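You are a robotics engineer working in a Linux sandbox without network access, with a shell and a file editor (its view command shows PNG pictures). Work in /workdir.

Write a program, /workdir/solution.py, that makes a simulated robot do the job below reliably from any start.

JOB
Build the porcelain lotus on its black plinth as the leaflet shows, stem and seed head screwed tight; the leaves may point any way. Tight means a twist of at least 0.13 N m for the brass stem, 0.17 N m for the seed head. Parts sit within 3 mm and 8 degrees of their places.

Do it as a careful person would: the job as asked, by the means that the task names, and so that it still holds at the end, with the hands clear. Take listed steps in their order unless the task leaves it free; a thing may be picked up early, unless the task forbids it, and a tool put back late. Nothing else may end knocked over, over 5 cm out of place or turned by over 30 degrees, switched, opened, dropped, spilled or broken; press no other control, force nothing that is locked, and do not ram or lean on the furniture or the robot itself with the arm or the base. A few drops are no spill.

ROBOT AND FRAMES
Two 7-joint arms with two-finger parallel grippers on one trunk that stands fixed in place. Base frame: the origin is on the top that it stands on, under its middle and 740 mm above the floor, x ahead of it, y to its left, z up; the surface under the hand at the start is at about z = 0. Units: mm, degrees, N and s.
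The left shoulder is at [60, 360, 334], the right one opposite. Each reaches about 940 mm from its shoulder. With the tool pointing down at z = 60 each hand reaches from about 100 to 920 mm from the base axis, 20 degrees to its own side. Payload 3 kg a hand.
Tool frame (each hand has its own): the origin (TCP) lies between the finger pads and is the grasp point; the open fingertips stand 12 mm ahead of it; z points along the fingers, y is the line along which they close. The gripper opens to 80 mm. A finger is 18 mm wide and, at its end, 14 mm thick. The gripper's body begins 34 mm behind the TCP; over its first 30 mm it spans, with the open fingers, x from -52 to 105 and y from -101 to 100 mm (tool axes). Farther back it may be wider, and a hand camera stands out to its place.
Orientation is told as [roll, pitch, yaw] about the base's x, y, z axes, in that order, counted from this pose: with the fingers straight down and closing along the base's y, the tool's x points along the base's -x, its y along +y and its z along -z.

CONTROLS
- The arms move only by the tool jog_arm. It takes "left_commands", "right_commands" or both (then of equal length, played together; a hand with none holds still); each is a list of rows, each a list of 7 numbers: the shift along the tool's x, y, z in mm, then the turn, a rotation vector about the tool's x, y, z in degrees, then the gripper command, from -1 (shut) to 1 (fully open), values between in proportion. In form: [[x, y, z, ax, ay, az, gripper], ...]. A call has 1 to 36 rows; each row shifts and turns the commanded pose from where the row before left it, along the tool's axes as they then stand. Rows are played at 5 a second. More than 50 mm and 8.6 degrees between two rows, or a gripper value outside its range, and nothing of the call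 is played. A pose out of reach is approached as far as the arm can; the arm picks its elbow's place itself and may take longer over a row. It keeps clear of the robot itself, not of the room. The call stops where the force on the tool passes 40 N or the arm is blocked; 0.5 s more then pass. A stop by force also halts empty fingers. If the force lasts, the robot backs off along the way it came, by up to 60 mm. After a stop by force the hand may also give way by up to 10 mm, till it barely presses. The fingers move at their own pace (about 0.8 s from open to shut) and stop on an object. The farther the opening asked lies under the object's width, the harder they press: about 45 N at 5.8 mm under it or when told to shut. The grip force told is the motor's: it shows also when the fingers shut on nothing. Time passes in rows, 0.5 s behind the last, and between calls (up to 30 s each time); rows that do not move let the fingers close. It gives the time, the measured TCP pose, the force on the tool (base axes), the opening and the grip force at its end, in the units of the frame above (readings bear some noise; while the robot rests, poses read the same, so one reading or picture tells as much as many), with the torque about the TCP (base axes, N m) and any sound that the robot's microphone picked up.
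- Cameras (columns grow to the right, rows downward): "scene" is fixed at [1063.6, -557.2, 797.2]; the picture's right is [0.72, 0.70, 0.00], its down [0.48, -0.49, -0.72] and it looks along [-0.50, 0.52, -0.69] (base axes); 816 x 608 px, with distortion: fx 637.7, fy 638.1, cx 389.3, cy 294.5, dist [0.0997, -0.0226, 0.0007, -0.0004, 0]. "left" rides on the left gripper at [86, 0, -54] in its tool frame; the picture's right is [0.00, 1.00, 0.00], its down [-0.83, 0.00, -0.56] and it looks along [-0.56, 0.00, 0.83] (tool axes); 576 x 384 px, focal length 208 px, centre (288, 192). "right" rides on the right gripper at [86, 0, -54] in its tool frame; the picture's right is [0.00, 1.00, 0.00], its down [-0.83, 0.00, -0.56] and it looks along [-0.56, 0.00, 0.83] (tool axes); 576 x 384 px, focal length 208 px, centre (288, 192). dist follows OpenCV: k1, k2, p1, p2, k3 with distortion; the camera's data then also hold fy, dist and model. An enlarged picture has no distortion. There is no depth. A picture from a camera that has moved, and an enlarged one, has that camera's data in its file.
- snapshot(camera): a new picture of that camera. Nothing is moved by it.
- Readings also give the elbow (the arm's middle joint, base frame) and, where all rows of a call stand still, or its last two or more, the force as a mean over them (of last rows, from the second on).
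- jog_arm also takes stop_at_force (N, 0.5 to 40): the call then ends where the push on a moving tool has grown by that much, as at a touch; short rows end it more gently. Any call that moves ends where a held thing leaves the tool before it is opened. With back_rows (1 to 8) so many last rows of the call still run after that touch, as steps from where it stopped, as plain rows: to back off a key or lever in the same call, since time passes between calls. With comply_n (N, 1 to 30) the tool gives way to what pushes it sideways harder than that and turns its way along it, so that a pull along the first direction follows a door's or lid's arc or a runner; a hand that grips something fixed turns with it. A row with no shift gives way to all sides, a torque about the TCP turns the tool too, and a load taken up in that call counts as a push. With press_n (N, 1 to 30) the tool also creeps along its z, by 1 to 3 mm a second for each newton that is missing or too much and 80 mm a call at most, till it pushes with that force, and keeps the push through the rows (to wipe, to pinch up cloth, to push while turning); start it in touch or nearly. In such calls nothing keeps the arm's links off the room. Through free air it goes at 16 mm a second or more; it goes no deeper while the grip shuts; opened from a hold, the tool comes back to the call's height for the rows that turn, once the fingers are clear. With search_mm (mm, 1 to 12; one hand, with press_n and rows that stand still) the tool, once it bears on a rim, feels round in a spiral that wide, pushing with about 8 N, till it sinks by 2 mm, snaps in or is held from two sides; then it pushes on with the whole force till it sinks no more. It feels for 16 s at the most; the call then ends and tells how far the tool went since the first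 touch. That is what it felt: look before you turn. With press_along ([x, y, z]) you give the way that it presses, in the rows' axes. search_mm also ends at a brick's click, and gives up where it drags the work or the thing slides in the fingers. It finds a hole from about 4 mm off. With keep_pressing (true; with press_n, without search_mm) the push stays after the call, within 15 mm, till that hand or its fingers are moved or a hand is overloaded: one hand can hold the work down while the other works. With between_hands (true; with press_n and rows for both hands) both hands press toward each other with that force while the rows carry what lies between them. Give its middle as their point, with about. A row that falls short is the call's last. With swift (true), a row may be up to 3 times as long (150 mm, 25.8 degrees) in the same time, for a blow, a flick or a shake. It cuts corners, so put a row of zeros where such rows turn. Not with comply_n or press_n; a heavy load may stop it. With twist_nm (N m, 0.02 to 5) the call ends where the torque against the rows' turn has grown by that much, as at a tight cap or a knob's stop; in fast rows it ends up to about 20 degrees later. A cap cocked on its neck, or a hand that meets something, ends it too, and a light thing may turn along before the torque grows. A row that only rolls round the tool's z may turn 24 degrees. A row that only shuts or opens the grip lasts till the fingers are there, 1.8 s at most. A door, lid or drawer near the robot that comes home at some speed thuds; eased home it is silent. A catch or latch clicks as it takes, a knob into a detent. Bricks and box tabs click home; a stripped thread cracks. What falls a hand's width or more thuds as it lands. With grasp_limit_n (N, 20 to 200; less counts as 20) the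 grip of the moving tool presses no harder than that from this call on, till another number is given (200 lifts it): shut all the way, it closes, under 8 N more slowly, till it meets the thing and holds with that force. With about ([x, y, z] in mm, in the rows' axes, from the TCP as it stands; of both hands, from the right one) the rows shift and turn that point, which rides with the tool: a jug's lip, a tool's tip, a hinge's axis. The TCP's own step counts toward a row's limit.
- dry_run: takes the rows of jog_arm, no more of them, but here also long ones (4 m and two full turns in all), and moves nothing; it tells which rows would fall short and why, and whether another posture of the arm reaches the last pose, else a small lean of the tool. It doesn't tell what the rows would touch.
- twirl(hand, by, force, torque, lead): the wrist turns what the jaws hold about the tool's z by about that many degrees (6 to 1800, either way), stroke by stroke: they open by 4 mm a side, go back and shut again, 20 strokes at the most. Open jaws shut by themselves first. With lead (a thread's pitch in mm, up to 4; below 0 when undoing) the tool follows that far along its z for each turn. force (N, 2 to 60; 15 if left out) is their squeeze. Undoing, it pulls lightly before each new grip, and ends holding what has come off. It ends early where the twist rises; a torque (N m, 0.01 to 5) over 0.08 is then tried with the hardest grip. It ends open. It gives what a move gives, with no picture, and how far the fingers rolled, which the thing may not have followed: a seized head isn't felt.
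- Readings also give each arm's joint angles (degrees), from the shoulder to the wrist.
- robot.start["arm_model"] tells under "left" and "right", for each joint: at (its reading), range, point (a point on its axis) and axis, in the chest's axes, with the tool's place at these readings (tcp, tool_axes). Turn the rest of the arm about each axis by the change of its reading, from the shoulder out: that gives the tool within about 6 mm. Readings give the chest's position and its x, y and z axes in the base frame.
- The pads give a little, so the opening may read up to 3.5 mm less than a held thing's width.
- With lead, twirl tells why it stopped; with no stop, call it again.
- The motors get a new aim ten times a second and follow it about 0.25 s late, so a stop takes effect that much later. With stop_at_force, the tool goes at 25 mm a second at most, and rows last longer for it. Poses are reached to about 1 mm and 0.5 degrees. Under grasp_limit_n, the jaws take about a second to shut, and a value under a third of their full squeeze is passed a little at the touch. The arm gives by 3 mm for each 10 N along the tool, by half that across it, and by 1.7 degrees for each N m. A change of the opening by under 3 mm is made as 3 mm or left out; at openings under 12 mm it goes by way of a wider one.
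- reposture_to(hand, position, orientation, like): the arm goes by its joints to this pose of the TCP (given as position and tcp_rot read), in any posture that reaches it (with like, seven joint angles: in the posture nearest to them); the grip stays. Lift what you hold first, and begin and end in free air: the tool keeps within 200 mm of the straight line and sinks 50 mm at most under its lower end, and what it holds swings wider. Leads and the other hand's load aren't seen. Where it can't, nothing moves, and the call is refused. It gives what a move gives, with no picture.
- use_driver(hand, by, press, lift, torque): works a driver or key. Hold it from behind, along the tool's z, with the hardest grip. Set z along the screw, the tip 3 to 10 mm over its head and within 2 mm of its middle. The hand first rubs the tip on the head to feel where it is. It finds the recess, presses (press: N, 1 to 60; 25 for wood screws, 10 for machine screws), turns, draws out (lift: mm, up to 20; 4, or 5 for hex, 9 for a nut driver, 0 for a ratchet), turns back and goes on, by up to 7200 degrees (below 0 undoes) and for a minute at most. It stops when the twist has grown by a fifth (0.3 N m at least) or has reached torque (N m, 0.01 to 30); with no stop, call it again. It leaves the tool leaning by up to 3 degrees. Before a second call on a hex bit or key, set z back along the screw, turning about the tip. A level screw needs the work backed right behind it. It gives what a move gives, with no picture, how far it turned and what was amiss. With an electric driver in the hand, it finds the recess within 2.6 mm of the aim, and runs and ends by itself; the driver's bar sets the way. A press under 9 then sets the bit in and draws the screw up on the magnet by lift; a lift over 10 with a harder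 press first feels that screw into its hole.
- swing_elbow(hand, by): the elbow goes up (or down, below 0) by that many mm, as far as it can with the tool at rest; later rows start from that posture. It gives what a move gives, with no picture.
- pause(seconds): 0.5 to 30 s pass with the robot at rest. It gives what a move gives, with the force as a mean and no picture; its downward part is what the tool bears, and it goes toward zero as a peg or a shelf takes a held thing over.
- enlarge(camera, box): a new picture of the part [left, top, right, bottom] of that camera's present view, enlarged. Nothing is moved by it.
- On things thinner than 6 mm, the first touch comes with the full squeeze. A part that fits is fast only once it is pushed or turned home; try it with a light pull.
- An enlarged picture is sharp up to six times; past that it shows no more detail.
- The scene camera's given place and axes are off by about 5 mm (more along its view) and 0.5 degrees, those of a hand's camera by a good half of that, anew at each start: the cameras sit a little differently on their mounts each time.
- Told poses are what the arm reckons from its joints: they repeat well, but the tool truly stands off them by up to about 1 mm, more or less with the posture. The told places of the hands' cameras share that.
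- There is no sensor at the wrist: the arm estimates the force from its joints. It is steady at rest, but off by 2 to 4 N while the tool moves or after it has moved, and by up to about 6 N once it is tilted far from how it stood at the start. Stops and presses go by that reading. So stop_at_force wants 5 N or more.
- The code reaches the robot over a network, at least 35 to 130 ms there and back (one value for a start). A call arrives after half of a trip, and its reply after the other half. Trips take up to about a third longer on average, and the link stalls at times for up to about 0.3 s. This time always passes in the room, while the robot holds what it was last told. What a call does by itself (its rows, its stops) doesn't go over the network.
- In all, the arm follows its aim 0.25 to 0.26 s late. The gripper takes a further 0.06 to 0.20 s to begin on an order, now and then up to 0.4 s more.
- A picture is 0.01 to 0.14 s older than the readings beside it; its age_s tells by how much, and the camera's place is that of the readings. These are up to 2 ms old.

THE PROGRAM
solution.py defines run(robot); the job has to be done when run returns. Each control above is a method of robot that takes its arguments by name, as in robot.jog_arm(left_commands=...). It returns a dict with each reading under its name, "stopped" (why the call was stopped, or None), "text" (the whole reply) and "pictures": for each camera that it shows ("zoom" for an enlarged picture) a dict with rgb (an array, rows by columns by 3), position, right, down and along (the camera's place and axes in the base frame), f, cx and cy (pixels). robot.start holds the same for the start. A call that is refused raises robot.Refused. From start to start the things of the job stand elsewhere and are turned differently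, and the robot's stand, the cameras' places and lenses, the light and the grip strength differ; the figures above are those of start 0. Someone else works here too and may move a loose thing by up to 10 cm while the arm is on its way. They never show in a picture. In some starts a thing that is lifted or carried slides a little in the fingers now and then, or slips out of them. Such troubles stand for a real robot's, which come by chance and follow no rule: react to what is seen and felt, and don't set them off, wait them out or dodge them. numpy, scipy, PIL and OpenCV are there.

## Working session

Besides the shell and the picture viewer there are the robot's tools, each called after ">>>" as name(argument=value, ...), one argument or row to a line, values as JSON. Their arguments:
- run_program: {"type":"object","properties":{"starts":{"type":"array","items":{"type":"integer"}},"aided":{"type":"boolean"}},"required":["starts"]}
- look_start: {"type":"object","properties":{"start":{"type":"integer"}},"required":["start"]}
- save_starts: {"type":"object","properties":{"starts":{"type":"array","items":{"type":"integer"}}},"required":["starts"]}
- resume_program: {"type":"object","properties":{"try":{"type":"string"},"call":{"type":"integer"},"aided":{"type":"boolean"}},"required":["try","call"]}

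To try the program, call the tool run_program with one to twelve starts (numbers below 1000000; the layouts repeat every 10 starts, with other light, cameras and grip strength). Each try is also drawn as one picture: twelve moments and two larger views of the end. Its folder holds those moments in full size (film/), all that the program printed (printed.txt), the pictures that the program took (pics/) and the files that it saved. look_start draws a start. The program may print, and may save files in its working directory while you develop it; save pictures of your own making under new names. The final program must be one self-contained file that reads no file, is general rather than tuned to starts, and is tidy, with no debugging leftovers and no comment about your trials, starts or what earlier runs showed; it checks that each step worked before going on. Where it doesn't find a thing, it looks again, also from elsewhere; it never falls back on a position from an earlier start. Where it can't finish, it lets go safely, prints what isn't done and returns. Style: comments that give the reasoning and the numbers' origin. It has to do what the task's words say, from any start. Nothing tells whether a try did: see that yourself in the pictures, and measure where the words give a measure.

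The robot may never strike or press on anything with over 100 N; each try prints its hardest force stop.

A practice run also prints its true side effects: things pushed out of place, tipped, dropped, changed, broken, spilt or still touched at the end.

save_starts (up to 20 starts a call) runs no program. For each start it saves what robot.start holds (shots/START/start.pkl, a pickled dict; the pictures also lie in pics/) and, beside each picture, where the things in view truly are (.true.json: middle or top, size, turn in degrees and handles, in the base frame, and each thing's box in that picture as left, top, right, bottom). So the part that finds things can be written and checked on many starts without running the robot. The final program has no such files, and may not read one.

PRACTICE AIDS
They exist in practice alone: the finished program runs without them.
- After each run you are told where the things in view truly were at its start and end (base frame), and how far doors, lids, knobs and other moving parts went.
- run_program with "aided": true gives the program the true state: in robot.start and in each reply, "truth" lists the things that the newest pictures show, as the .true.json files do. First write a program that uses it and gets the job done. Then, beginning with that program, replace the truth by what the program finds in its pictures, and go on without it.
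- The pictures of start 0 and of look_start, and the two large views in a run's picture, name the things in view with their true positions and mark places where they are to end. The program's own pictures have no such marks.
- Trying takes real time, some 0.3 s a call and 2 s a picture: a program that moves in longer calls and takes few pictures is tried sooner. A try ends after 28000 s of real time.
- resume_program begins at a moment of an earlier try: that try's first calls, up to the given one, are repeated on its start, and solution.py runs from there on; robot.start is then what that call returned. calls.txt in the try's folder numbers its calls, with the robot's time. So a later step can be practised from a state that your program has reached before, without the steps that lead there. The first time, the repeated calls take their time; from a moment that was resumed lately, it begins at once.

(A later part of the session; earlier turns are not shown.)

```bash
cd /workdir/work && cat src/motion.py src/vision.py
```

```text
from dataclasses import dataclass

import numpy as np
import cv2
from scipy.spatial.transform import Rotation

UP = np.array([0.0, 0.0, 1.0])
DOWNWARD = np.diag([-1.0, 1.0, -1.0])       # the tool's axes at roll = pitch = yaw = 0


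def turn(axis, degrees):
    return Rotation.from_rotvec(np.radians(degrees) * np.asarray(axis, float)).as_matrix()


def heading(degrees):
    """The level unit vector at this angle from the base's x."""
    return np.array([np.cos(np.radians(degrees)), np.sin(np.radians(degrees)), 0.0])


def wrap(angle, period=360.0):
    return (angle + period / 2) % period - period / 2


def righting(a, b):
    """The least rotation that turns direction a into direction b."""
    axis = np.cross(a, b)
    return turn(axis / (np.linalg.norm(axis) + 1e-12), np.degrees(np.arctan2(np.linalg.norm(axis), a @ b)))


def attitude(yaw, pitch=0.0):
    """Tool axes. With pitch > 0 the hand comes in from heading(yaw), camera on top."""
    return turn(UP, yaw) @ turn([0, 1, 0], pitch) @ DOWNWARD


class Arm:
    def __init__(self, robot, name):
        self.robot, self.name = robot, name
        self.side = 1 if name == 'left' else -1
        self.opening = 80.0
        self.read(robot.start)

    def read(self, reply):
        self.reply = reply
        self.p = np.array(reply[self.name + '_position'], float)
        self.R = Rotation.from_euler('xyz', reply[self.name + '_tcp_rot'], degrees=True).as_matrix() @ DOWNWARD
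        self.width = reply[self.name + '_width']

    def play(self, rows, **options):
        """Plays rows of shift and turn; tells whether all of them ran."""
        for i in range(0, len(rows), 36):
            part = [[float(v) for v in (*row, self.opening / 40 - 1)] for row in rows[i:i + 36]]
            self.read(self.robot.jog_arm(**{self.name + '_commands': part}, **options))
            if self.reply['stopped']:
                return False
        return True

    def split(self, R):
        """Yaw and lean of the tool. The yaw is counted within the last joint's range, whose
        middle lies about 75 degrees toward the other arm."""
        x, y, z, w = Rotation.from_matrix(R @ DOWNWARD).as_quat()
        middle = -75 * self.side
        yaw = middle + wrap(2 * np.degrees(np.arctan2(z, w)) - middle)
        return yaw, Rotation.from_matrix(turn(UP, -yaw) @ R @ DOWNWARD).as_rotvec(degrees=True)

    def go(self, *poses, step=45.0, **options):
        """Straight lines through the poses (position, axes), at `step` mm a row."""
        rows, p, R = [], self.p, self.R
        for goal_p, goal_R in poses:
            start, (yaw0, lean0), (yaw1, lean1) = p, self.split(R), self.split(goal_R)
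            angle = np.hypot(yaw1 - yaw0, np.linalg.norm(lean1 - lean0))
            count = int(max(np.linalg.norm(goal_p - start) / step, angle / 8)) + 1
            for f in np.arange(1, count + 1) / count:
                next_p = start + f * (goal_p - start)
                next_R = turn(UP, yaw0 + f * (yaw1 - yaw0)) @ turn(lean0 + f * (lean1 - lean0), 1) @ DOWNWARD
                rows.append([*(R.T @ (next_p - p)), *Rotation.from_matrix(R.T @ next_R).as_rotvec(degrees=True)])
                p, R = next_p, next_R
        return self.play(rows, **options)

    def settle(self, p, R):
        """A long move ends about 1 mm off; short ones take most of that away."""
        for _ in range(3):
            if not self.go((p, R)):
                return False
            if np.linalg.norm(self.p - p) < 0.45:
                break
        return True

    def grip(self, opening, **options):
        self.opening = float(np.clip(opening, 0, 80))
        self.play([[0] * 6], **options)

    def roll(self, degrees, advance=0.0):
        """Turns about the tool's z (clockwise from above) while advancing along it."""
        count = int(abs(degrees) / 23.5) + 1
        return self.play([[0, 0, advance / count, 0, 0, degrees / count]] * count)


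# ---------------------------------------------------------------- pictures and edge fitting

class View:
    """One picture of a hand camera, its told place corrected by the camera's mount error."""

    def __init__(self, picture, mount):
        axes = np.column_stack([picture['right'], picture['down'], picture['along']])
        self.eye = np.array(picture['position'], float) + axes @ mount[:3]
        self.axes = axes @ turn(mount[3:], 1)
        self.f, self.centre = picture['f'], np.array([picture['cx'], picture['cy']]) - 0.5
        self.rgb = np.float32(picture['rgb'])
        self.even = cv2.GaussianBlur(self.rgb, (0, 0), 1.0) / (np.median(self.rgb) + 30)
        self.fields = {}

    def project(self, points):
        q = (points - self.eye) @ self.axes
        return self.centre + self.f * q[..., :2] / np.maximum(q[..., 2:], 1.0)

    def onto(self, pixels, z):
        """Where the rays through these pixels meet the height z."""
        flat = (np.asarray(pixels, float) - self.centre) / self.f
        rays = flat @ self.axes[:, :2].T + self.axes[:, 2]
        return self.eye + rays * (np.asarray(z, float) - self.eye[2])[..., None] / rays[..., 2:]

    def pixels_per_mm(self, point):
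        return self.f / max((point - self.eye) @ self.axes[:, 2], 1.0)

    def inside(self, pixels):
        return np.all((pixels > 1) & (pixels < np.array(self.rgb.shape[1::-1]) - 2), axis=-1)

    def sample(self, image, pixels):
        flat = np.float32(pixels).reshape(-1, pixels.shape[-2], 2)
        values = cv2.remap(image, flat, None, cv2.INTER_LINEAR, borderMode=cv2.BORDER_REPLICATE)
        return values.reshape(pixels.shape[:-1] + image.shape[2:])

    def edge_field(self, blur):
        """Products of the colour gradient (xx, xy, yy), scaled so that a step reads the same
        at any blur."""
        if blur not in self.fields:
            soft = cv2.GaussianBlur(self.even, (0, 0), blur)
            gx, gy = (cv2.Sobel(soft, cv2.CV_32F, *d) * np.hypot(blur, 1.5) / 3.2 for d in ((1, 0), (0, 1)))
            self.fields[blur] = np.dstack([(a * b).sum(2) for a, b in ((gx, gx), (gx, gy), (gy, gy))])
        return self.fields[blur]


# A shape is an array with one row for each edge point: place, tangent, the normals of the two
# faces that meet there, and a radius. A row with a radius lies on the part's axis and stands
# for the outline of a cylinder, which depends on where it is seen from.

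def curve(points, face_a=0.0, face_b=0.0, radius=0.0):
    rows = np.zeros((len(points), 13))
    tangents = np.gradient(points, axis=0)
    rows[:, :3], rows[:, 3:6] = points, tangents / np.linalg.norm(tangents, axis=1, keepdims=True)
    rows[:, 6:9], rows[:, 9:12], rows[:, 12] = face_a, face_b, radius
    return rows


def line(a, b, count, *more):
    return curve(np.linspace(a, b, count + 2, dtype=float)[1:-1], *more)


def circle(radius, z, cap=1, side=0, count=24, x=0.0, y=0.0):
    """A rim, seen if its cap (facing up, or down for -1) or its side is."""
    angles = np.arange(-1, count + 1) * 2 * np.pi / count
    out = np.column_stack([np.cos(angles), np.sin(angles), 0 * angles])
    return curve(out * radius + [x, y, z], cap * UP, side * out + cap * UP * (side == 0))[1:-1]


def flanks(radius, low, high, count):
    return np.vstack([line(low * UP, high * UP, count, 0, 0, r) for r in (radius, -radius)])


def trace(shape, view, places, turns):
    """Pixels, unit normals and visibility of the shape's points, for many poses at once."""
    sight = np.einsum('nji,nj->ni', turns, view.eye - places)[:, None] - shape[:, :3]
    across = np.stack([-sight[..., 1], sight[..., 0], 0 * sight[..., 0]], -1)
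    local = shape[:, :3] + shape[:, 12:] * across / (np.linalg.norm(across, axis=-1, keepdims=True) + 1e-9)
    points = places[:, None] + local @ turns.transpose(0, 2, 1)
    pixels = view.project(points)
    along = view.project(points + shape[:, 3:6] @ turns.transpose(0, 2, 1)) - pixels
    normals = along[..., ::-1] * [1, -1] / (np.linalg.norm(along, axis=-1, keepdims=True) + 1e-9)
    facing = np.maximum((sight * shape[:, 6:9]).sum(-1), (sight * shape[:, 9:12]).sum(-1)) >= 0
    return pixels, normals, facing


def scores(shape, views, places, turns, slack):
    """For each pose, the share of its edge points that have an edge within about `slack` mm."""
    total = 0.0
    for view in views:
        pixels, n, facing = trace(shape, view, places, turns)
        blur = round(max(0.6 * slack * view.pixels_per_mm(places[0]), 1.0))
        xx, xy, yy = np.moveaxis(view.sample(view.edge_field(blur), pixels), -1, 0)
        across = xx * n[..., 0] ** 2 + 2 * xy * n[..., 0] * n[..., 1] + yy * n[..., 1] ** 2
        step = np.sqrt(np.maximum(across - 2 * (xx + yy - across), 0))     # only edges that run our way
        total += (step / (step + 0.12) * facing * view.inside(pixels)).sum(1) / facing.sum(1)
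    return total / len(views)


def nearest_edges(view, pixels, normals, reach):
    """Offset along each normal (pixels) to the best edge within reach, and its weight."""
    offsets = np.arange(-np.ceil(reach) - 2, np.ceil(reach) + 3)
    strips = view.sample(view.even, pixels[:, None] + offsets[:, None] * normals[:, None])
    slope = np.linalg.norm(strips[:, 2:] - strips[:, :-2], axis=2)
    before, middle, after = slope[:, :-2], slope[:, 1:-1], slope[:, 2:]
    merit = middle * ((middle >= before) & (middle >= after)) * np.exp(-(offsets[2:-2] / reach) ** 2)
    best = np.arange(len(pixels)), merit.argmax(1)
    peak = 0.5 * (after - before)[best] / ((2 * middle - before - after)[best] + 1e-6)
    return offsets[2:-2][best[1]] + np.clip(peak, -0.5, 0.5), (merit[best] / (merit[best] + 0.08)) ** 2


def descend(traces, count, stiffness, reaches):
    """Robust Gauss-Newton fit of `count` parameters to the nearest edges. traces(x) gives, for
    rows x of parameters, (view, pixels per mm, pixels, normals, visibility) of each view."""
    x = np.zeros(count)
    for reach in reaches:
        matrix, vector = np.diag(stiffness * np.ones(count)), -stiffness * x
        for view, scale, pixels, normals, facing in traces(x + np.vstack([0 * x, 0.1 * np.eye(count)])):
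            offsets, weights = nearest_edges(view, pixels[0], normals[0], max(reach * scale, 2.0))
            offsets = offsets / scale
            weights *= facing[0] * view.inside(pixels[0]) / (1 + (2.5 * offsets / reach) ** 2)
            slopes = ((pixels[1:] - pixels[0]) * normals[0]).sum(-1) / (0.1 * scale)
            matrix, vector = matrix + (slopes * weights) @ slopes.T, vector + slopes @ (weights * offsets)
        x = x + np.linalg.solve(matrix, vector)
    return x


def refine(shape, views, place, axes, shifts, spins=(), reaches=(2, 2, 1.5, 1, 1, 0.6, 0.6)):
    """Fits a pose, letting it shift along `shifts` and turn about `spins` (base frame)."""
    shifts, spins = np.reshape(shifts, (-1, 3)), np.reshape(spins, (-1, 3))

    def poses(x):
        return place + x[:, :len(shifts)] @ shifts, turn(x[:, len(shifts):] @ spins, 1) @ axes

    def traces(x):
        return [(view, view.pixels_per_mm(place), *trace(shape, view, *poses(x))) for view in views]

    places, turns = poses(descend(traces, len(shifts) + len(spins), 1e-3, reaches)[None])
    return places[0], turns[0]


def pad_edges(opening):
    """Edges of the black finger pads (tool frame) that a hand camera sees: the tip, the two
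    seams with the white finger, and the far lower edge."""
    edges = [([8.75, 2, 8.5], [8.75, 8.7, 8.5], 8), ([8.75, 9.75, 7.5], [8.75, 9.75, -7], 12),
             ([6.7, 7.45, -8], [-7.7, 7.45, -8], 10), ([-8.75, 2, -6.75], [-8.75, 6.4, -6.75], 6)]
    return np.vstack([line(*((np.array([a, b]) + [0, opening / 2, 0]) * [1, side, 1]), count)
                      for a, b, count in edges for side in (1, -1)])


def mount_error(picture, tool_place, tool_axes, opening):
    """How far the camera truly sits from its told place (shift, turn; its own axes), from where
    its picture shows the pads. Only the roll of the turn can be told from them."""
    view, shape = View(picture, np.zeros(6)), pad_edges(opening)
    shifts = grid(steps(9, 1), steps(9, 1), steps(15, 1.5)) @ view.axes.T
    place, axes = best_pose(shape, [view], tool_place + shifts, tool_axes[None], 0.9)
    place, axes = refine(shape, [view], place, axes, np.eye(3), view.axes[:, 2], (1.5, 1, 1, 0.5, 0.5))
    back = tool_axes @ axes.T
    eye = tool_place + back @ (view.eye - place)
    error = np.r_[(eye - view.eye) @ view.axes, Rotation.from_matrix(back).as_rotvec(degrees=True) @ view.axes]
    return error, scores(shape, [view], place[None], axes[None], 0.2)[0]
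```

```bash
cd /workdir/work && cat src/parts.py
```

```text
# ---------------------------------------------------------------- the parts
# Sizes are in mm, measured on the parts. A part's origin is the middle of its underside, z runs
# along its bore, and x points to a petal's tip or to the leaf's blade.

def hub(height):
    """An 18 mm hub with a 9 mm bore; both edges lie 1 mm down, under their chamfers."""
    return np.vstack([circle(4.5, height - 1), circle(9.0, height - 1, side=1)])


def petals(count, radius, height, inward, downward, breadth=1.0):
    """The rim from each tip toward the next notch; it falls inward and downward as a parabola."""
    s = np.linspace(0, 1, 9)
    r, z = radius - inward[0] * s - inward[1] * s ** 2, height - downward[0] * s - downward[1] * s ** 2
    angles = [(k + way * breadth * s / 2) * 2 * np.pi / count for k in range(count) for way in (1, -1)]
    return np.vstack([curve(np.column_stack([r * np.cos(a), r * np.sin(a), z]))[1:-1] for a in angles])


def blade(middle, radius):
    stalk = [line([10, y, 7], [middle - radius, y, 7], 5) for y in (-2.5, 2.5)]
    return np.vstack([circle(radius, 11.3, count=40, x=middle), *stalk])


def block(half, height):
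    """Top edges (1 mm down, as they are rounded) and foot edges of a square block."""
    return np.vstack([line(half * (heading(a) - heading(a + 90)) + z * UP,
                           half * (heading(a) + heading(a + 90)) + z * UP, 14, cap * UP, heading(a))
                      for a in (0, 90, 180, 270) for z, cap in ((height - 1, 1), (0.5, -1))])


def threaded_end(top, length):
    """An M8 end: its flat, the taper under it, and the thread down to where it stops."""
    return np.vstack([circle(3.3, top, count=16), circle(4.0, top - 2.5, count=16),
                      flanks(4.15, top - length + 2, top - 3, 4), circle(4.2, top - length, cap=-1, side=1, count=16)])


@dataclass(eq=False)
class Kind:
    name: str
    colour: tuple       # log(red / green), log(blue / green), log(green), less those of the table
    size: float         # radius of its patch of colour, seen from above
    reach: float        # how far it extends from its axis
    top: float          # its height
    shape: np.ndarray
    height: float = 0   # what it adds to the stack
    period: float = 0   # the turn that repeats its outline; 0 if it is round


STEM_LENGTH, PLINTH_TOP, STUD_TOP = 181.0, 30.0, 41.0
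FOOT = np.vstack([circle(12, 16, side=1), circle(11.7, 0.5, cap=-1, side=1), flanks(12, 0, 16, 3)])
TIP = np.vstack([threaded_end(STEM_LENGTH, 13.5), flanks(4.1, 135, STEM_LENGTH - 13, 8)])
STUD = threaded_end(STUD_TOP, STUD_TOP - PLINTH_TOP)
SEEDS = np.vstack([circle(2, 26, count=8, x=x, y=y)
                   for x, y, _ in [0 * UP] + [7.7 * heading(k * 360 / 7) for k in range(7)]])

PLINTH = Kind('plinth', (-0.16, 0.25, -0.73), 55, 78, STUD_TOP, block(55, PLINTH_TOP), period=90)
STEM = Kind('stem', (0.2, -0.45, -0.7), 12, 12, STEM_LENGTH, np.vstack([FOOT, flanks(4.1, 20, 135, 16), TIP]), 16)
BEAD = Kind('bead', (-0.40, -0.15, -0.40), 9, 9, 18,
            np.vstack([hub(18), circle(9, 1, cap=-1, side=1), circle(4.5, 1, cap=-1), flanks(9, 1, 17, 6)]), 18)
LARGE_LEAF = Kind('large leaf', (-0.67, -0.04, -0.40), 38, 102, 14, np.vstack([hub(14), blade(64.3, 38.1)]), 14, 360)
SMALL_LEAF = Kind('small leaf', (-0.67, -0.04, -0.40), 27, 80, 14, np.vstack([hub(14), blade(53.2, 27.1)]), 14, 360)
SEPALS = Kind('sepal ring', (-0.32, -0.32, -0.16), 32, 36, 12,
              np.vstack([hub(12), petals(5, 35.7, 9.5, (2.6, 2.3), (0.4, 2.3), 0.62)]), 12, 72)
WIDEST = Kind('widest ring', (-0.09, 0.20, 0.06), 56, 62, 43,
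              np.vstack([hub(15), petals(8, 61.7, 42.8, (5.5, 4.1), (12.8, 9.6))]), 15, 45)
WIDE = Kind('wide ring', (0.06, 0.24, -0.12), 47, 52, 39,
            np.vstack([hub(15), petals(8, 51.9, 38.6, (4.6, 3.2), (12.2, 8.7))]), 15, 45)
NARROW = Kind('narrow ring', (0.30, 0.35, -0.56), 38, 41, 32,
              np.vstack([hub(15), petals(7, 40.8, 31.6, (3.6, 1.8), (9.3, 7.4))]), 15, 360 / 7)
SMALLEST = Kind('smallest ring', (0.62, 0.52, -1.17), 27, 29, 24,
                np.vstack([hub(15), petals(6, 28.9, 23.8, (2.5, 0.4), (6.3, 5.4))]), 15, 60)
SEED_HEAD = Kind('seed head', (-0.02, -0.66, 0.03), 13, 14, 26,
                 np.vstack([circle(13.4, 25, side=1, count=32), SEEDS]), 26, 360 / 7)
LEAVES, RINGS = (LARGE_LEAF, SMALL_LEAF), (WIDEST, WIDE, NARROW, SMALLEST)
KINDS = (PLINTH, STEM, BEAD, *LEAVES, SEPALS, *RINGS, SEED_HEAD)

WOODS = [(0, 0, 0), (0.06, 0.04, -0.5), (0.08, 0.0, -1.1), (0.22, -0.14, -0.35)]    # table, board, shade, floor
PALETTE = WOODS + sorted({kind.colour for kind in KINDS})
BOARD = 10.0                                                                         # the boards' thickness
TOPS = np.float32([0, BOARD, 0, 0] + [max(BOARD + kind.top * (kind is not STEM) for kind in KINDS if kind.colour == colour)
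                                      for colour in PALETTE[len(WOODS):]])
GREENS = [PALETTE.index(kind.colour) for kind in (BEAD, LARGE_LEAF, SEPALS)]


@dataclass
class Part:
    kind: Kind
    place: np.ndarray
    axes: np.ndarray

    @property
    def tilt(self):
        return np.degrees(np.arccos(np.clip(self.axes[2, 2], -1, 1)))

    @property
    def yaw(self):
        a = self.axes
        return np.degrees(np.arctan2(a[1, 0] - a[0, 1], a[0, 0] + a[1, 1]))

    @property
    def points(self):
        return self.place + self.kind.shape[:, :3] @ self.axes.T

    def at(self, z):
        return self.place + z * self.axes[:, 2]

    def moved(self, p, R):
        return Part(self.kind, p + R @ self.place, R @ self.axes)

    def seen_from(self, p, R):
        return self.moved(-R.T @ p, R.T)

    def score(self, views):
        return scores(self.kind.shape, views, self.place[None], self.axes[None], 0.3)[0]


# ---------------------------------------------------------------- finding them

LEVEL, FLAT = np.eye(3)[None], np.eye(3)[:2]      # the one upright pose; the two level directions


def grid(*axes):
    return np.stack(np.meshgrid(*axes, indexing='ij'), -1).reshape(-1, len(axes)).astype(float)


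def steps(limit, step):
    return np.arange(-limit, limit + step / 2, step)


def log_colour(rgb):
    red, green, blue = np.moveaxis(np.log(rgb + 4), -1, 0)
    return np.stack([red - green, blue - green, green], -1)


def table_colour(view):
    """The bare table is the brighter half of what lies in front of the robot. Colours are told
    against it, which takes out the light's strength and the camera's cast."""
    pixels = view.project(grid(np.arange(330, 690, 8), steps(550, 8), [0]))
    colours = log_colour(view.sample(view.rgb, pixels[view.inside(pixels) & (pixels[:, 1] < FINGER_ROW)]))
    return np.median(colours[colours[:, 2] > np.percentile(colours[:, 2], 55)], axis=0)


def classify(colours):
    """Index of the nearest colour of the palette; brightness counts little, as shade changes it."""
    weights = np.float32([1, 1, 0.25])
    palette = np.float32(PALETTE) * weights
    return ((palette ** 2).sum(1) - 2 * (colours * weights) @ palette.T).argmin(-1)


FINGER_ROW = 244        # the open fingers begin below this row of a hand camera's whole picture


class Survey:
    """A whole picture, sorted by colour: where parts may lie, and what is in a hand's way."""

    def __init__(self, view):
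        self.view, self.table = view, table_colour(view)
        self.labels = np.uint8(classify(log_colour(view.rgb) - self.table))
        self.labels[FINGER_ROW:] = 0
        self.leaflet = self.blank_leaflet()
        xs, ys = np.arange(120, 780, 2), view.eye[1] + steps(420, 2)
        self.cells = grid(xs, ys, [20]).reshape(len(xs), len(ys), 3)        # at a part's mid height

    def blank_leaflet(self):
        """The leaflet is the long white patch that runs out of the picture's top. Its drawings
        would pass for parts, so it is blanked. Gives points of its foot."""
        white = cv2.morphologyEx(np.uint8(self.labels == PALETTE.index(WIDEST.colour)), cv2.MORPH_CLOSE, np.ones((3, 3)))
        for outline in cv2.findContours(white, cv2.RETR_EXTERNAL, cv2.CHAIN_APPROX_SIMPLE)[0]:
            rim = self.view.onto(outline[:, 0], 0)
            if outline[:, 0, 1].min() == 0 and np.ptp(rim[:, 1]) > 190:
                cv2.fillConvexPoly(self.labels, cv2.convexHull(outline), 0)
                return rim[rim[:, 0] > rim[:, 0].max() - 40]

    def look_up(self, image, points):
        return cv2.remap(image, np.float32(self.view.project(points)), None, cv2.INTER_NEAREST)

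    def spots(self, kind):
        """Merit and place of where such a part may be: a disc of its size full of its colour,
        with little of that colour around it. The stem shows as an upright line."""
        def share(mask, inner, outer):
            r = np.hypot(*np.meshgrid(*[steps(2 * int(outer / 2), 2)] * 2))
            kernel = np.float32((r >= inner) & (r <= outer))
            return cv2.filter2D(np.float32(mask), -1, kernel / kernel.sum())

        own = np.float32(self.labels == PALETTE.index(kind.colour))
        if kind is STEM:
            merit = share(np.mean([self.look_up(own, self.cells + UP * z) for z in range(0, 170, 12)], axis=0), 0, 2)
        else:
            like = np.float32(np.isin(self.labels, GREENS)) if kind is BEAD else own
            merit = (share(self.look_up((own + like) / 2, self.cells), 0, kind.size)
                     - share(self.look_up(like, self.cells), kind.size + 4, 1.2 * kind.size + 8))
        found = []
        while merit.max() > 0.25 and len(found) < 6:
            found.append((merit.max(), self.cells[np.unravel_index(merit.argmax(), merit.shape)]))
            merit[np.linalg.norm(self.cells - found[-1][1], axis=-1) < max(kind.size, 16)] = 0
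        return found

    def crowding(self, points, target):
        """For each row of points, how deep they reach into things other than the target. A point
        can be inside a thing only if it shows on its patch of colour and lies under its top."""
        tops = cv2.medianBlur(TOPS[self.labels], 3)
        outline = self.view.project(np.vstack([target.points, target.points * [1, 1, 0] + BOARD * UP]))
        own = cv2.fillConvexPoly(np.zeros_like(self.labels), cv2.convexHull(np.int32(outline)), 1)
        tops[cv2.dilate(own, np.ones((5, 5))) > 0] = 0
        depth = sum(weight * np.maximum(self.look_up(cv2.dilate(tops, np.ones((size, size))), points) - points[..., 2], 0)
                    for size, weight in ((3, 1.0), (11, 0.1)))      # touching counts more than coming close
        if self.leaflet is not None:                                 # it leans back at 55 degrees
            x, y, z = np.moveaxis(points, -1, 0)
            beside = np.maximum(self.leaflet[:, 1].min() - y, y - self.leaflet[:, 1].max())
            depth += (beside < 15) * np.maximum(1.45 * (self.leaflet[:, 0].max() + 15 - x) - z, 0)
        return depth.sum(-1)


def best_pose(shape, views, places, turns, slack):
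    """The best of these poses; places and turns are paired as numpy broadcasts them."""
    places, turns = np.broadcast_arrays(np.asarray(places)[..., None], turns)
    places, turns = places[..., 0].reshape(-1, 3), turns.reshape(-1, 3, 3)
    best = np.concatenate([scores(shape, views, places[i:i + 2000], turns[i:i + 2000], slack)
                           for i in range(0, len(places), 2000)]).argmax()
    return places[best], turns[best]


def leanings(limit, step):
    """Rotations that lean the z axis every way, by up to `limit` degrees."""
    leans = grid(steps(limit, step), steps(limit, step), [0])
    return turn(leans[np.linalg.norm(leans, axis=1) <= limit + 1], 1)


def spins(period, step):
    return turn(grid([0], [0], np.arange(0, max(period, 1), step)), 1)


def dark_spots(view, near, within):
    """Pixels that may be a hub's bore: much darker than the ring around them."""
    scale, grey = view.pixels_per_mm(near), view.even.sum(2)
    depth = cv2.GaussianBlur(grey, (0, 0), 6 * scale) / (cv2.GaussianBlur(grey, (0, 0), 2 * scale) + 0.15)
    rows, columns = np.nonzero((depth == cv2.dilate(depth, np.ones((15, 15)))) & (depth > 1.15))
    spots = np.column_stack([columns, rows])[np.argsort(-depth[rows, columns])]
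    return spots[np.linalg.norm(spots - view.project(near), axis=1) < within * scale][:4]


def patch_middle(kind, views, near, table):
    """The middle of a small part, from its patch of colour in two views."""
    matrix, vector = 1e-3 * np.eye(3), 1e-3 * near
    for view in views:
        labels = classify(log_colour(cv2.blur(view.rgb, (5, 5))) - table)
        patch = np.isin(labels, GREENS if kind is BEAD else PALETTE.index(kind.colour))
        outlines = cv2.findContours(np.uint8(patch), cv2.RETR_EXTERNAL, cv2.CHAIN_APPROX_SIMPLE)[0]
        least = (0.7 * kind.size * view.pixels_per_mm(near)) ** 2
        middles = [np.array([m['m10'], m['m01']]) / m['m00']
                   for m in (cv2.moments(cv2.convexHull(o)) for o in outlines) if m['m00'] > least]
        if middles:
            ray = view.onto(min(middles, key=lambda m: np.linalg.norm(m - view.project(near))), 0) - view.eye
            across = np.eye(3) - np.outer(ray, ray) / (ray @ ray)
            matrix, vector = matrix + across, vector + across @ view.eye
    return np.linalg.solve(matrix, vector)


def first_guesses(kind, views, near, table):
    """Rough poses of a loose part near this place."""
    if kind is STEM:
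        places = near * [1, 1, 0] + grid(steps(18, 1.5), steps(18, 1.5), [0, BOARD, PLINTH_TOP])
        yield best_pose(kind.shape, views, places, LEVEL, 1)
    elif kind is SEED_HEAD:
        places = patch_middle(kind, views, near, table) - 24 * UP + grid(steps(3, 1), steps(3, 1), steps(6, 3))
        place, _ = best_pose(kind.shape[:40], views, places, LEVEL, 1)
        yield best_pose(kind.shape, views, place, spins(kind.period, 5), 1)
    elif kind is BEAD:
        middles = patch_middle(kind, views, near, table) * [1, 1, 0] + grid(steps(3, 1), steps(3, 1), [9, BOARD + 9])
        for turns in (LEVEL, spins(180, 7.5) @ turn([0, 1, 0], 90)):         # standing, lying
            yield best_pose(kind.shape, views, middles[:, None] - 9 * turns[:, :, 2], turns, 1)
    else:
        for pixel in dark_spots(views[0], near, kind.reach - kind.size + 25):
            top, _ = best_pose(hub(0), views, views[0].onto(pixel, np.arange(8.0, 70.0, 2.0)), LEVEL, 1.5)
            top, _ = refine(hub(0), views, top, np.eye(3), np.eye(3), reaches=(2, 1.5, 1))
            if scores(hub(0), views, top[None], LEVEL, 0.5)[0] > 0.3:
                turns = (leanings(27, 9 if kind in LEAVES else 4.5)[:, None] @ spins(kind.period, 3)).reshape(-1, 3, 3)
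                yield best_pose(kind.shape[::2], views, top - kind.height * turns[:, :, 2], turns, 2)


def colour_fits(part, view, table):
    """Whether the part has its kind's colour. The hubs of the leaves and of the sepal ring look
    much like beads, so a bead must also stand clear of other green."""
    kind = part.kind
    pixels = trace(kind.shape, view, part.place[None], part.axes[None])[0][0]
    middle = view.project(part.at(9)) if kind is BEAD else pixels.mean(0)
    colours = log_colour(view.sample(view.rgb, middle + 0.85 * (pixels - middle))) - table
    seen = PALETTE[classify(np.median(colours, axis=0))]
    if kind is not BEAD:
        return kind is STEM or seen == kind.colour
    around = part.at(9) + 20 * np.array([heading(a) for a in range(0, 360, 10)])
    green = np.isin(classify(log_colour(view.sample(view.rgb, view.project(around))) - table), GREENS)
    return seen in (BEAD.colour, SEPALS.colour) and green.mean() < 0.4


def fitted(kind, views, place, axes):
    """The part, fitted freely from this rough pose."""
    return Part(kind, *refine(kind.shape, views, place, axes, np.eye(3), axes.T[:3 if kind.period else 2]))


def rested(part, views):
    """The fit scatters by 3 mm in height and 4 degrees in tilt. Within that, the part is taken
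    to rest flat on the table or on a board."""
    lying = part.kind is BEAD and abs(part.tilt - 90) < 8
    if part.tilt > 4.5 and not lying:
        return part
    axes = righting(part.axes[:, 2], part.axes[:, 2] * [1, 1, 0] if lying else UP) @ part.axes
    place = part.at(part.kind.height) - part.kind.height * axes[:, 2]
    for z in np.array([0, BOARD, PLINTH_TOP]) + 9 * lying:
        if abs(place[2] - z) < 4.5:
            place[2] = z
    return Part(part.kind, *refine(part.kind.shape, views, place, axes, FLAT, UP if part.kind.period or lying else ()))


def recognise(kind, views, near, table):
    """Score and pose of such a part near this place, from two enlarged views."""
    parts = [rested(fitted(kind, views, *guess), views) for guess in first_guesses(kind, views, near, table)]
    found = [(part.score(views), part) for part in parts if colour_fits(part, views[0], table)]
    return max(found, key=lambda pair: pair[0], default=(0, None))
```

```bash
cd /workdir/work && cat src/hand.py src/dev.py src/x_torque.py build.sh lib.py dat.py show.py
```

```text
# ---------------------------------------------------------------- a hand with its camera

class Setback(Exception):
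    """A step did not work."""


def hand_points(opening):
    """Points that fill the hand (tool frame), from boxes measured on its pictures."""
    w = opening / 2
    boxes = [((-9, 9), (w, w + 14), (-10, 9)), ((-9, 9), (w + 4, w + 28), (-35, -10)),      # finger
             ((-18, 18), (0, 101), (-107, -35)), ((-52, -18), (0, 17), (-81, -44)),         # palm, box on its back
             ((-40, 40), (0, 40), (-200, -107)), ((80, 108), (0, 13), (-80, -50))]          # wrist, camera
    stalk = np.linspace([29, 0, -88], [80, 0, -67], 20)
    half = np.vstack([stalk] + [grid(*[np.linspace(a, b, int((b - a) / 6) + 2) for a, b in box]) for box in boxes])
    return np.vstack([half, half * [1, -1, 1]])


TRAVEL = 255.0      # TCP height that carries any part over the stem's tip (211) and the stem over any part
LOOKOUTS = [(500, 330, 470, 22), (400, 330, 430, 34), (600, 330, 380, 16), (480, 520, 400, 22), (480, 150, 400, 22)]


class Hand(Arm):
    """A lookout is a camera place (x, y on the hand's own side, z) and the hand's pitch. The
    first one shows that whole side of the table and is out of the other hand's way."""

    def __init__(self, robot, name):
        super().__init__(robot, name)
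        self.mount, self.held = np.zeros(6), None
        told = View(robot.start['pictures'][name], self.mount)
        self.lens_place, self.lens_axes = self.R.T @ (told.eye - self.p), self.R.T @ told.axes
        self.f, self.centre = told.f, told.centre

    def move(self, *poses, **options):
        """As go, but it has to arrive. After a press the first call may end some way off."""
        for way in (poses, poses[-1:]):
            if not self.go(*way, **options):
                break
            if np.linalg.norm(self.p - poses[-1][0]) < 4:
                return
        raise Setback(f'the {self.name} hand did not get through: {self.reply["stopped"]}')

    def camera_at(self, place, pitch):
        R = attitude(0, pitch)
        return place - R @ self.lens_place, R

    def to_lookout(self, lookout=LOOKOUTS[0]):
        x, y, z, pitch = lookout
        pose = self.camera_at(np.array([x, y * self.side, z]), pitch)
        if np.linalg.norm(pose[0] - self.p) > 5:
            self.opening = 80.0
            self.move(pose)

    def picture(self, box=None):
        """The camera's picture, whole or enlarged. Its told place gives the tool's pose anew."""
        if box is None:
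            picture = self.robot.snapshot(camera=self.name)['pictures'][self.name]
        else:
            picture = self.robot.enlarge(camera=self.name, box=[int(v) for v in box])['pictures']['zoom']
        self.R = np.column_stack([picture['right'], picture['down'], picture['along']]) @ self.lens_axes.T
        self.p = picture['position'] - self.R @ self.lens_place
        return picture

    def calibrate(self):
        for lookout in LOOKOUTS:
            self.to_lookout(lookout)
            self.mount, score = mount_error(self.picture([144, 192, 432, 384]), self.p, self.R, self.opening)
            if score > 0.6:
                return
        raise Setback(f'the {self.name} camera does not show its fingers')

    def survey(self):
        return Survey(View(self.picture(), self.mount))

    def zoom(self, points, margin):
        """An enlarged view of these points and so many mm around them."""
        around = np.reshape(points, (-1, 1, 3)) + margin * np.vstack([np.eye(3), -np.eye(3)])
        q = ((around.reshape(-1, 3) - self.p) @ self.R - self.lens_place) @ self.lens_axes - self.mount[:3]
        pixels = self.centre + self.f * q[:, :2] / np.maximum(q[:, 2:], 1)
        low, high = pixels.min(0), pixels.max(0)
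        half = np.clip(np.ceil(max((high - low) / [6, 4])), 16, 96) * np.array([3, 2])      # from 1 to 6 times
        middle = np.clip(np.round((low + high) / 2), half, [576, 384] - half)
        return View(self.picture([*(middle - half), *(middle + half)]), self.mount)

    def stereo(self, points, margin):
        """Two views from 140 mm apart, with the fingers at travelling height."""
        x, y, _ = np.reshape(points, (-1, 3)).mean(0)
        views = []
        for dy in (70, -70) if self.p[1] > y else (-70, 70):
            self.move(self.camera_at(np.array([x - 50, y + dy, TRAVEL + 90]), 20))
            views.append(self.zoom(points, margin))
        return views

    def rise(self):
        """Straight up to travelling height."""
        if self.p[2] < TRAVEL - 5:
            self.move((self.p * [1, 1, 0] + TRAVEL * UP, self.R))

    def let_go(self):
        """Opens by 4 mm a side and draws back along the fingers."""
        self.grip(self.width + 8)
        self.held = None
        self.move((self.p - 40 * self.R[:, 2], self.R), step=25)
        self.rise()

    def swivel(self, centre, degrees, advance=0.0):
        """Turns clockwise (from above) about the upright through centre, sinking by advance."""
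        fractions = np.linspace(0, 1, int(degrees / 7.5) + 2)[1:]
        return self.go(*[(centre + turn(UP, -f * degrees) @ (self.p - centre) - f * advance * UP,
                          turn(UP, -f * degrees) @ self.R) for f in fractions])

    def look_in_hand(self):
        """Finds how the held part sits now: it may have slid or turned between the pads."""
        kind, was = self.held.kind, self.held
        if self.width < GRIPS[kind].width - 5:
            self.held = None
            raise Setback(f'the {kind.name} slipped out')
        view = self.zoom(was.moved(self.p, self.R).points, 8)
        if kind is STEM:        # it lies in the pads' groove, through the TCP
            slides, swings = grid([0], [0], np.arange(-9, 33, 1.0)), steps(8, 0.4)
        else:
            slides, swings = grid(steps(6, 1.5), [0], steps(6, 1.5)), steps(30, 60 / (kind.reach + 9))
        swings = turn(grid([0], swings, [0]), 1)
        places = self.p + (swings @ was.place + slides[:, None]) @ self.R.T
        place, axes = best_pose(kind.shape[::2], [view], places, self.R @ swings @ was.axes, 1.2)
        if kind is STEM:
            shape = kind.shape - np.linalg.norm(place - self.p) * np.eye(13)[2]
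            pivot, axes = refine(shape, [view], self.p, axes, axes[:, 2], axes.T[:2])
            part = Part(kind, pivot - np.linalg.norm(place - self.p) * axes[:, 2], axes)
        else:
            part = fitted(kind, [view], place, axes)
        if part.score([view]) < SURE:
            raise Setback(f'the {kind.name} cannot be made out in the hand')
        self.held = part.seen_from(self.p, self.R)

    def upright(self, yaw):
        """Tool axes near this yaw that hold the part upright."""
        axis = self.held.axes[:, 2]
        if axis[2] < -np.cos(np.radians(1.5)):      # within what the fit can tell
            return attitude(yaw)
        R = attitude(yaw, np.degrees(np.arctan2(axis[0], -axis[2])))
        return righting(R @ axis, UP) @ R


# ---- development logging
import pickle, functools, traceback, time as _time
_LOG, _TXT, _CTX = [], open('log.txt', 'w'), ['']
np.set_printoptions(suppress=True, precision=2, linewidth=200)
_NAMES = {'plinth': 'plinth', 'stem': 'brass', 'bead': 'bead', 'large leaf': 'large', 'small leaf': 'small lotus', 'sepal ring': 'sepal', 'widest ring': 'widest',
          'wide ring': 'wide p', 'narrow ring': 'narrow', 'smallest ring': 'smallest', 'seed head': 'seed'}
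_ST = dict(clock=0, truth=None)
def note(*a):
    print(f"[{_ST['clock']:6.1f}]", *a, file=_TXT, flush=True)
def _ps(p): return f'{p.kind.name} {p.place} ax {np.degrees(p.axes[:, 2])} yaw {p.yaw:.1f}'
def _tr(kind, near):
    T = [t for t in _ST['truth'] or [] if _NAMES[kind.name] in t['name']]
    if not T: return ''
    t = min(T, key=lambda t: np.linalg.norm(np.array(t['centre']) - near)); return f"TRUE {t['centre']} yaw {t['yaw']} tilt {t['tilt']}"
class _Spy:
    def __init__(s, robot): s._r = robot
    def __getattr__(s, n):
        f = getattr(s._r, n)
        if n in ('start', 'Refused'): return f
        def g(**k):
            r = f(**k)
            _ST['clock'] = r.get('clock', _ST['clock'])
            if r.get('truth'): _ST['truth'] = r['truth']
            if n == 'jog_arm':
                h = 'left' if 'left_commands' in k else 'right'
                snd = [l for l in r['text'].split('\n') if 'sound' in l.lower()]
                _LOG.append(dict(tag='jog', ctx=_CTX[-1], hand=h, clock=r['clock'], rows=k[h + '_commands'], opts={a: b for a, b in k.items() if 'commands' not in a},
                                 r={a: b for a, b in r.items() if a not in ('pictures', 'truth')}))
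                if r['stopped'] or snd or 'short' in r['text']: note('   jog', _CTX[-1], h, (r['stopped'] or '')[:60], snd, [l[:90] for l in r['text'].split('\n') if 'short' in l], r[h + '_position'], r[h + '_force'], r[h + '_width'])
            return r
        return g
def _wrap(owner, name, after=None):
    f = owner[name] if isinstance(owner, dict) else getattr(owner, name)
    @functools.wraps(f)
    def g(*a, **k):
        _CTX.append(name)
        try:
            r = f(*a, **k)
        except Setback as e:
            if not hasattr(e, 'told'): e.told = note('SETBACK in', name, e)
            raise
        finally:
            _CTX.pop()
        if after: after(r, *a, **k)
        return r
    owner.__setitem__(name, g) if isinstance(owner, dict) else setattr(owner, name, g)
def _pic(pic, hand, box=None):
    d = {k: v for k, v in pic.items() if k != 'rgb'}; d['png'] = cv2.imencode('.jpg', pic['rgb'], [1, 96, cv2.IMWRITE_JPEG_SAMPLING_FACTOR, cv2.IMWRITE_JPEG_SAMPLING_FACTOR_444])[1]
    _ST['n'] = _ST.get('n', -1) + 1
    _LOG.append(dict(tag='pic', n=_ST['n'], ctx='/'.join(_CTX[1:]), hand=hand.name, p=hand.p.copy(), R=hand.R.copy(), width=hand.width, mount=hand.mount, pic=d, truth=_ST['truth'], clock=_ST['clock'],
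                     held=hand.held and (hand.held.kind.name, hand.held.place.copy(), hand.held.axes.copy()), step=_ST.get('step')))
_wrap(Hand, 'picture', _pic)
_wrap(Hand, 'calibrate', lambda r, h: note('mount', h.name, h.mount))
_score = Part.score
def _sc(p, views):
    s = _score(p, views); _ST['score'] = s
    if _CTX[-1] != 'recognise': note(f"  #{_ST['n']} {_CTX[-1]} {s:.2f}", _ps(p), _tr(p.kind, p.place))
    return s
Part.score = _sc
_wrap(globals(), 'recognise', lambda r, kind, views, near, table: note(f"  #{_ST['n']} recognise {kind.name} at {near} {r[0]:.2f}", r[1] and _ps(r[1]), _tr(kind, near)))
_wrap(Hand, 'look_in_hand', lambda r, h: note('    held', _ps(h.held), 'w', h.width))
_wrap(Lotus, 'choose_grasp', lambda r, s, h, *a: note('  grasp', h.name, r[0], h.split(r[1])))
_wrap(Lotus, 'pick_up', lambda r, s, h, *a: note('    picked', _ps(h.held), 'w', h.width, h.reply[h.name + '_grasp_force']))
_wrap(Lotus, 'sight_post', lambda r, s, h: note(f"  #{_ST['n']} post", r, 'plinth', s.plinth.place))
_wrap(Lotus, 'thread', lambda r, s, h: note('  threaded base', h.held.moved(h.p, h.R).place, 'lowest', round(s.lowest_base(h), 1), 'tcp', h.p, h.split(h.R), h.reply[h.name + '_force']))
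def _tq(r, h, *a):
    note('    turn', h.name, round(a[-2] if len(a) > 2 else a[-1] if np.ndim(a[0]) else a[0]), 'T', h.reply[h.name + '_ft_torque'], 'F', h.reply[h.name + '_force'], h.reply[h.name + '_grasp_force'], h.width, h.p)
_wrap(Hand, 'swivel', _tq); _wrap(Arm, 'roll', _tq)
_wrap(Lotus, 'hold_plinth', lambda r, s, h: note('  hold', h.name, h.p, h.reply[h.name + '_force']))
for _n in ('find', 'find_plinth', 'fit_plinth', 'inspect', 'screw', 'tighten_foot', 'put_back', 'clear_hands', 'approach'): _wrap(Lotus, _n)
for _n in ('survey', 'let_go'): _wrap(Hand, _n)
_add = Lotus.add
def _add2(s, kind, *a):
    _ST['step'] = (len(s.stack), kind.name); note('==', len(s.stack), kind.name, 'elbows', [h.reply[h.name + '_elbow'] for h in s.hands]); return _add(s, kind, *a)
Lotus.add = _add2
_run = run
def run(robot):
    try:
        _run(_Spy(robot))
        note('END')
    except Exception:
        note(traceback.format_exc()); print(traceback.format_exc()[-600:])
    finally:
        pickle.dump(_LOG, open('log.pkl', 'wb'))

ORDER = (STEM, SEED_HEAD)
Lotus.level = property(lambda s: [30., 200., 226.][len(s.stack)])
def _rel(h):
    T = h.robot.snapshot(camera='scene')['truth']; g = lambda n: next((t for t in T if n in t['name']), dict(yaw=np.nan, centre=0))
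    return f"stem-plinth {wrap(g('brass')['yaw'] - g('plinth')['yaw'])} head-stem {wrap(g('seed')['yaw'] - g('brass')['yaw'])} plinth {g('plinth')['yaw']} {g('plinth')['centre']}"
def _stroke(h, post, p, R, opening, limit, deg, tag, **o):
    h.grip(opening); h.settle(p, R); h.grip(0, grasp_limit_n=limit); t0 = h.reply[h.name + '_ft_torque'][2]; y0 = h.split(h.R)[0]
    fr = np.linspace(0, 1, int(deg / 4) + 1)[1:]
    h.go(*[(post + turn(UP, -f * deg) @ (h.p - post), turn(UP, -f * deg) @ h.R) for f in fr], **o)
    t1 = h.reply[h.name + '_ft_torque'][2]; st = h.reply['stopped']; F = h.reply[h.name + '_grasp_force']; y1 = h.split(h.R)[0]
    r = _rel(h); h.grip(opening)
    note('X', tag, 'limit', limit, 'F', F, o, 'turned', round(y0 - y1), 'T', t0, t1, h.reply[h.name + '_ft_torque'][2], 'STOP' if st else '', r)
_tf = Lotus.tighten_foot
def _foot(s, hand, post):
    note('X rod24', _rel(hand))
    for lim in (200, 200): _stroke(hand, post, post + 185 * UP, attitude(60), 20, lim, 24, 'rod')
    hand.grip(30); hand.move((post + 265 * UP, hand.R))
    yaw = 90 * hand.side + 12; R = attitude(yaw, 68)
    p, back = post + (PLINTH_TOP + 16) * UP + 6.5 * heading(yaw), 45 * heading(yaw)
    over = p * [1, 1, 0] + 2.7 * back + TRAVEL * UP
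    hand.opening = 36.0
    hand.move((over, R), (p + back + 40 * UP, R), (p + back, R))
    for lim, o in ((20, {}), (20, {}), (24, {}), (24, dict(twist_nm=.15)), (24, dict(twist_nm=.2)), (24, dict(twist_nm=.3)), (24, dict(twist_nm=.4)), (30, {})):
        _stroke(hand, post, p, R, 36, lim, 24, 'foot', **o)
    hand.move((p, R), (p + back, R), (p + back + 40 * UP, R), (over, R))
Lotus.tighten_foot = _foot
_screw = Lotus.screw
def _screw2(s, hand):
    kind = hand.held.kind; post = hand.held.moved(hand.p, hand.R).at(24) * [1, 1, 0]
    _screw(s, hand)
    if kind is SEED_HEAD:
        note('X head24', _rel(hand)); helper = s.other(hand); wb = s.hold_plinth(helper)
        hand.move((post + 265 * UP, attitude(-60)))
        for lim, o in ((20, {}), (24, {}), (24, dict(twist_nm=.15)), (24, dict(twist_nm=.2)), (24, dict(twist_nm=.3)), (24, dict(twist_nm=.4)), (24, dict(twist_nm=.5)), (30, {})):
            _stroke(hand, post, post + 224 * UP, attitude(-60), 38, lim, 24, 'head', **o)
        r = hand.robot.twirl(hand=hand.name, by=60, force=20, torque=.25, lead=1.25); hand.read(r)
        note('X twirl', [l for l in r['text'].split('\n') if not l.startswith(('left_', 'right_', 'chest'))], _rel(hand))
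        for lim, o in ((200, dict(twist_nm=.4)), (200, dict(twist_nm=.6)), (200, {}), (200, {})):
            _stroke(hand, post, post + 224 * UP, attitude(-60), 38, lim, 24, 'head', **o)
        hand.move((post + 265 * UP, hand.R)); helper.move(*wb)
Lotus.screw = _screw2
#!/bin/sh
cd /workdir/work/src
if [ "$1" = final ]; then cat motion.py vision.py parts.py hand.py job.py > ../../solution.py
else cat motion.py vision.py parts.py hand.py job.py dev.py $1 > ../../solution.py; fi
python3 -m py_compile ../../solution.py && wc -l ../../solution.py
import sys,os; sys.path.insert(0,'/workdir/work')
from dat import *; from mont import mont
def use(*names,g=None):
    g=g if g is not None else sys._getframe(1).f_globals
    for n in names: exec(compile(open(f'/workdir/work/src/{n}.py').read(),n,'exec'),g)
def draw(g,view,shape,p,R,crop=None,im=None,col=(0,255,0)):
    im=np.ascontiguousarray(np.uint8(view.rgb)[...,::-1]) if im is None else im
    px,n,f=g['trace'](shape,view,p[None],R[None])
    for u,ok in zip(px[0],f[0]):
        if ok and abs(u).max()<3000: cv2.circle(im,tuple(np.int32(u*16)),16,col,-1,cv2.LINE_AA,4)
    if crop:
        c=px[0].mean(0); h=int(max(np.ptp(px[0],axis=0).max()*.5*crop,20)); im=cv2.getRectSubPix(im,(2*h,2*h),(float(c[0]),float(c[1])))
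    return im
import pickle,cv2,numpy as np,glob
def load(run,s):
    L=pickle.load(open(f'/workdir/runs/{run:03d}_start{s}/log.pkl','rb'))
    for e in L:
        if 'pic' in e: e['pic']['rgb']=cv2.imdecode(e['pic']['png'],1)
    return L
def bgr(e,txt=None):
    im=np.ascontiguousarray(e['pic']['rgb'][...,::-1])
    if txt is not None: cv2.putText(im,txt,(4,18),0,.6,(0,255,255),1)
    return im
def pics(run,s):
    P=[e for e in pickle.load(open(f'/workdir/runs/{run:03d}_start{s}/log.pkl','rb')) if e['tag']=='pic']
    for e in P: e['pic']['rgb']=cv2.imdecode(e['pic']['png'],1)
    return P
def jogs(run,s): return [e for e in pickle.load(open(f'/workdir/runs/{run:03d}_start{s}/log.pkl','rb')) if e['tag']=='jog']
from lib import *
run,s=int(sys.argv[1]),int(sys.argv[2]); P=pics(run,s); ns=[int(a) for a in sys.argv[3:]]
mont([bgr(P[n],f"{n} {P[n]['ctx'].split('/')[-1]}") for n in ns],'a.png',min(len(ns),4) if len(ns)!=6 else 3,400 if len(ns)>6 else 480)
```

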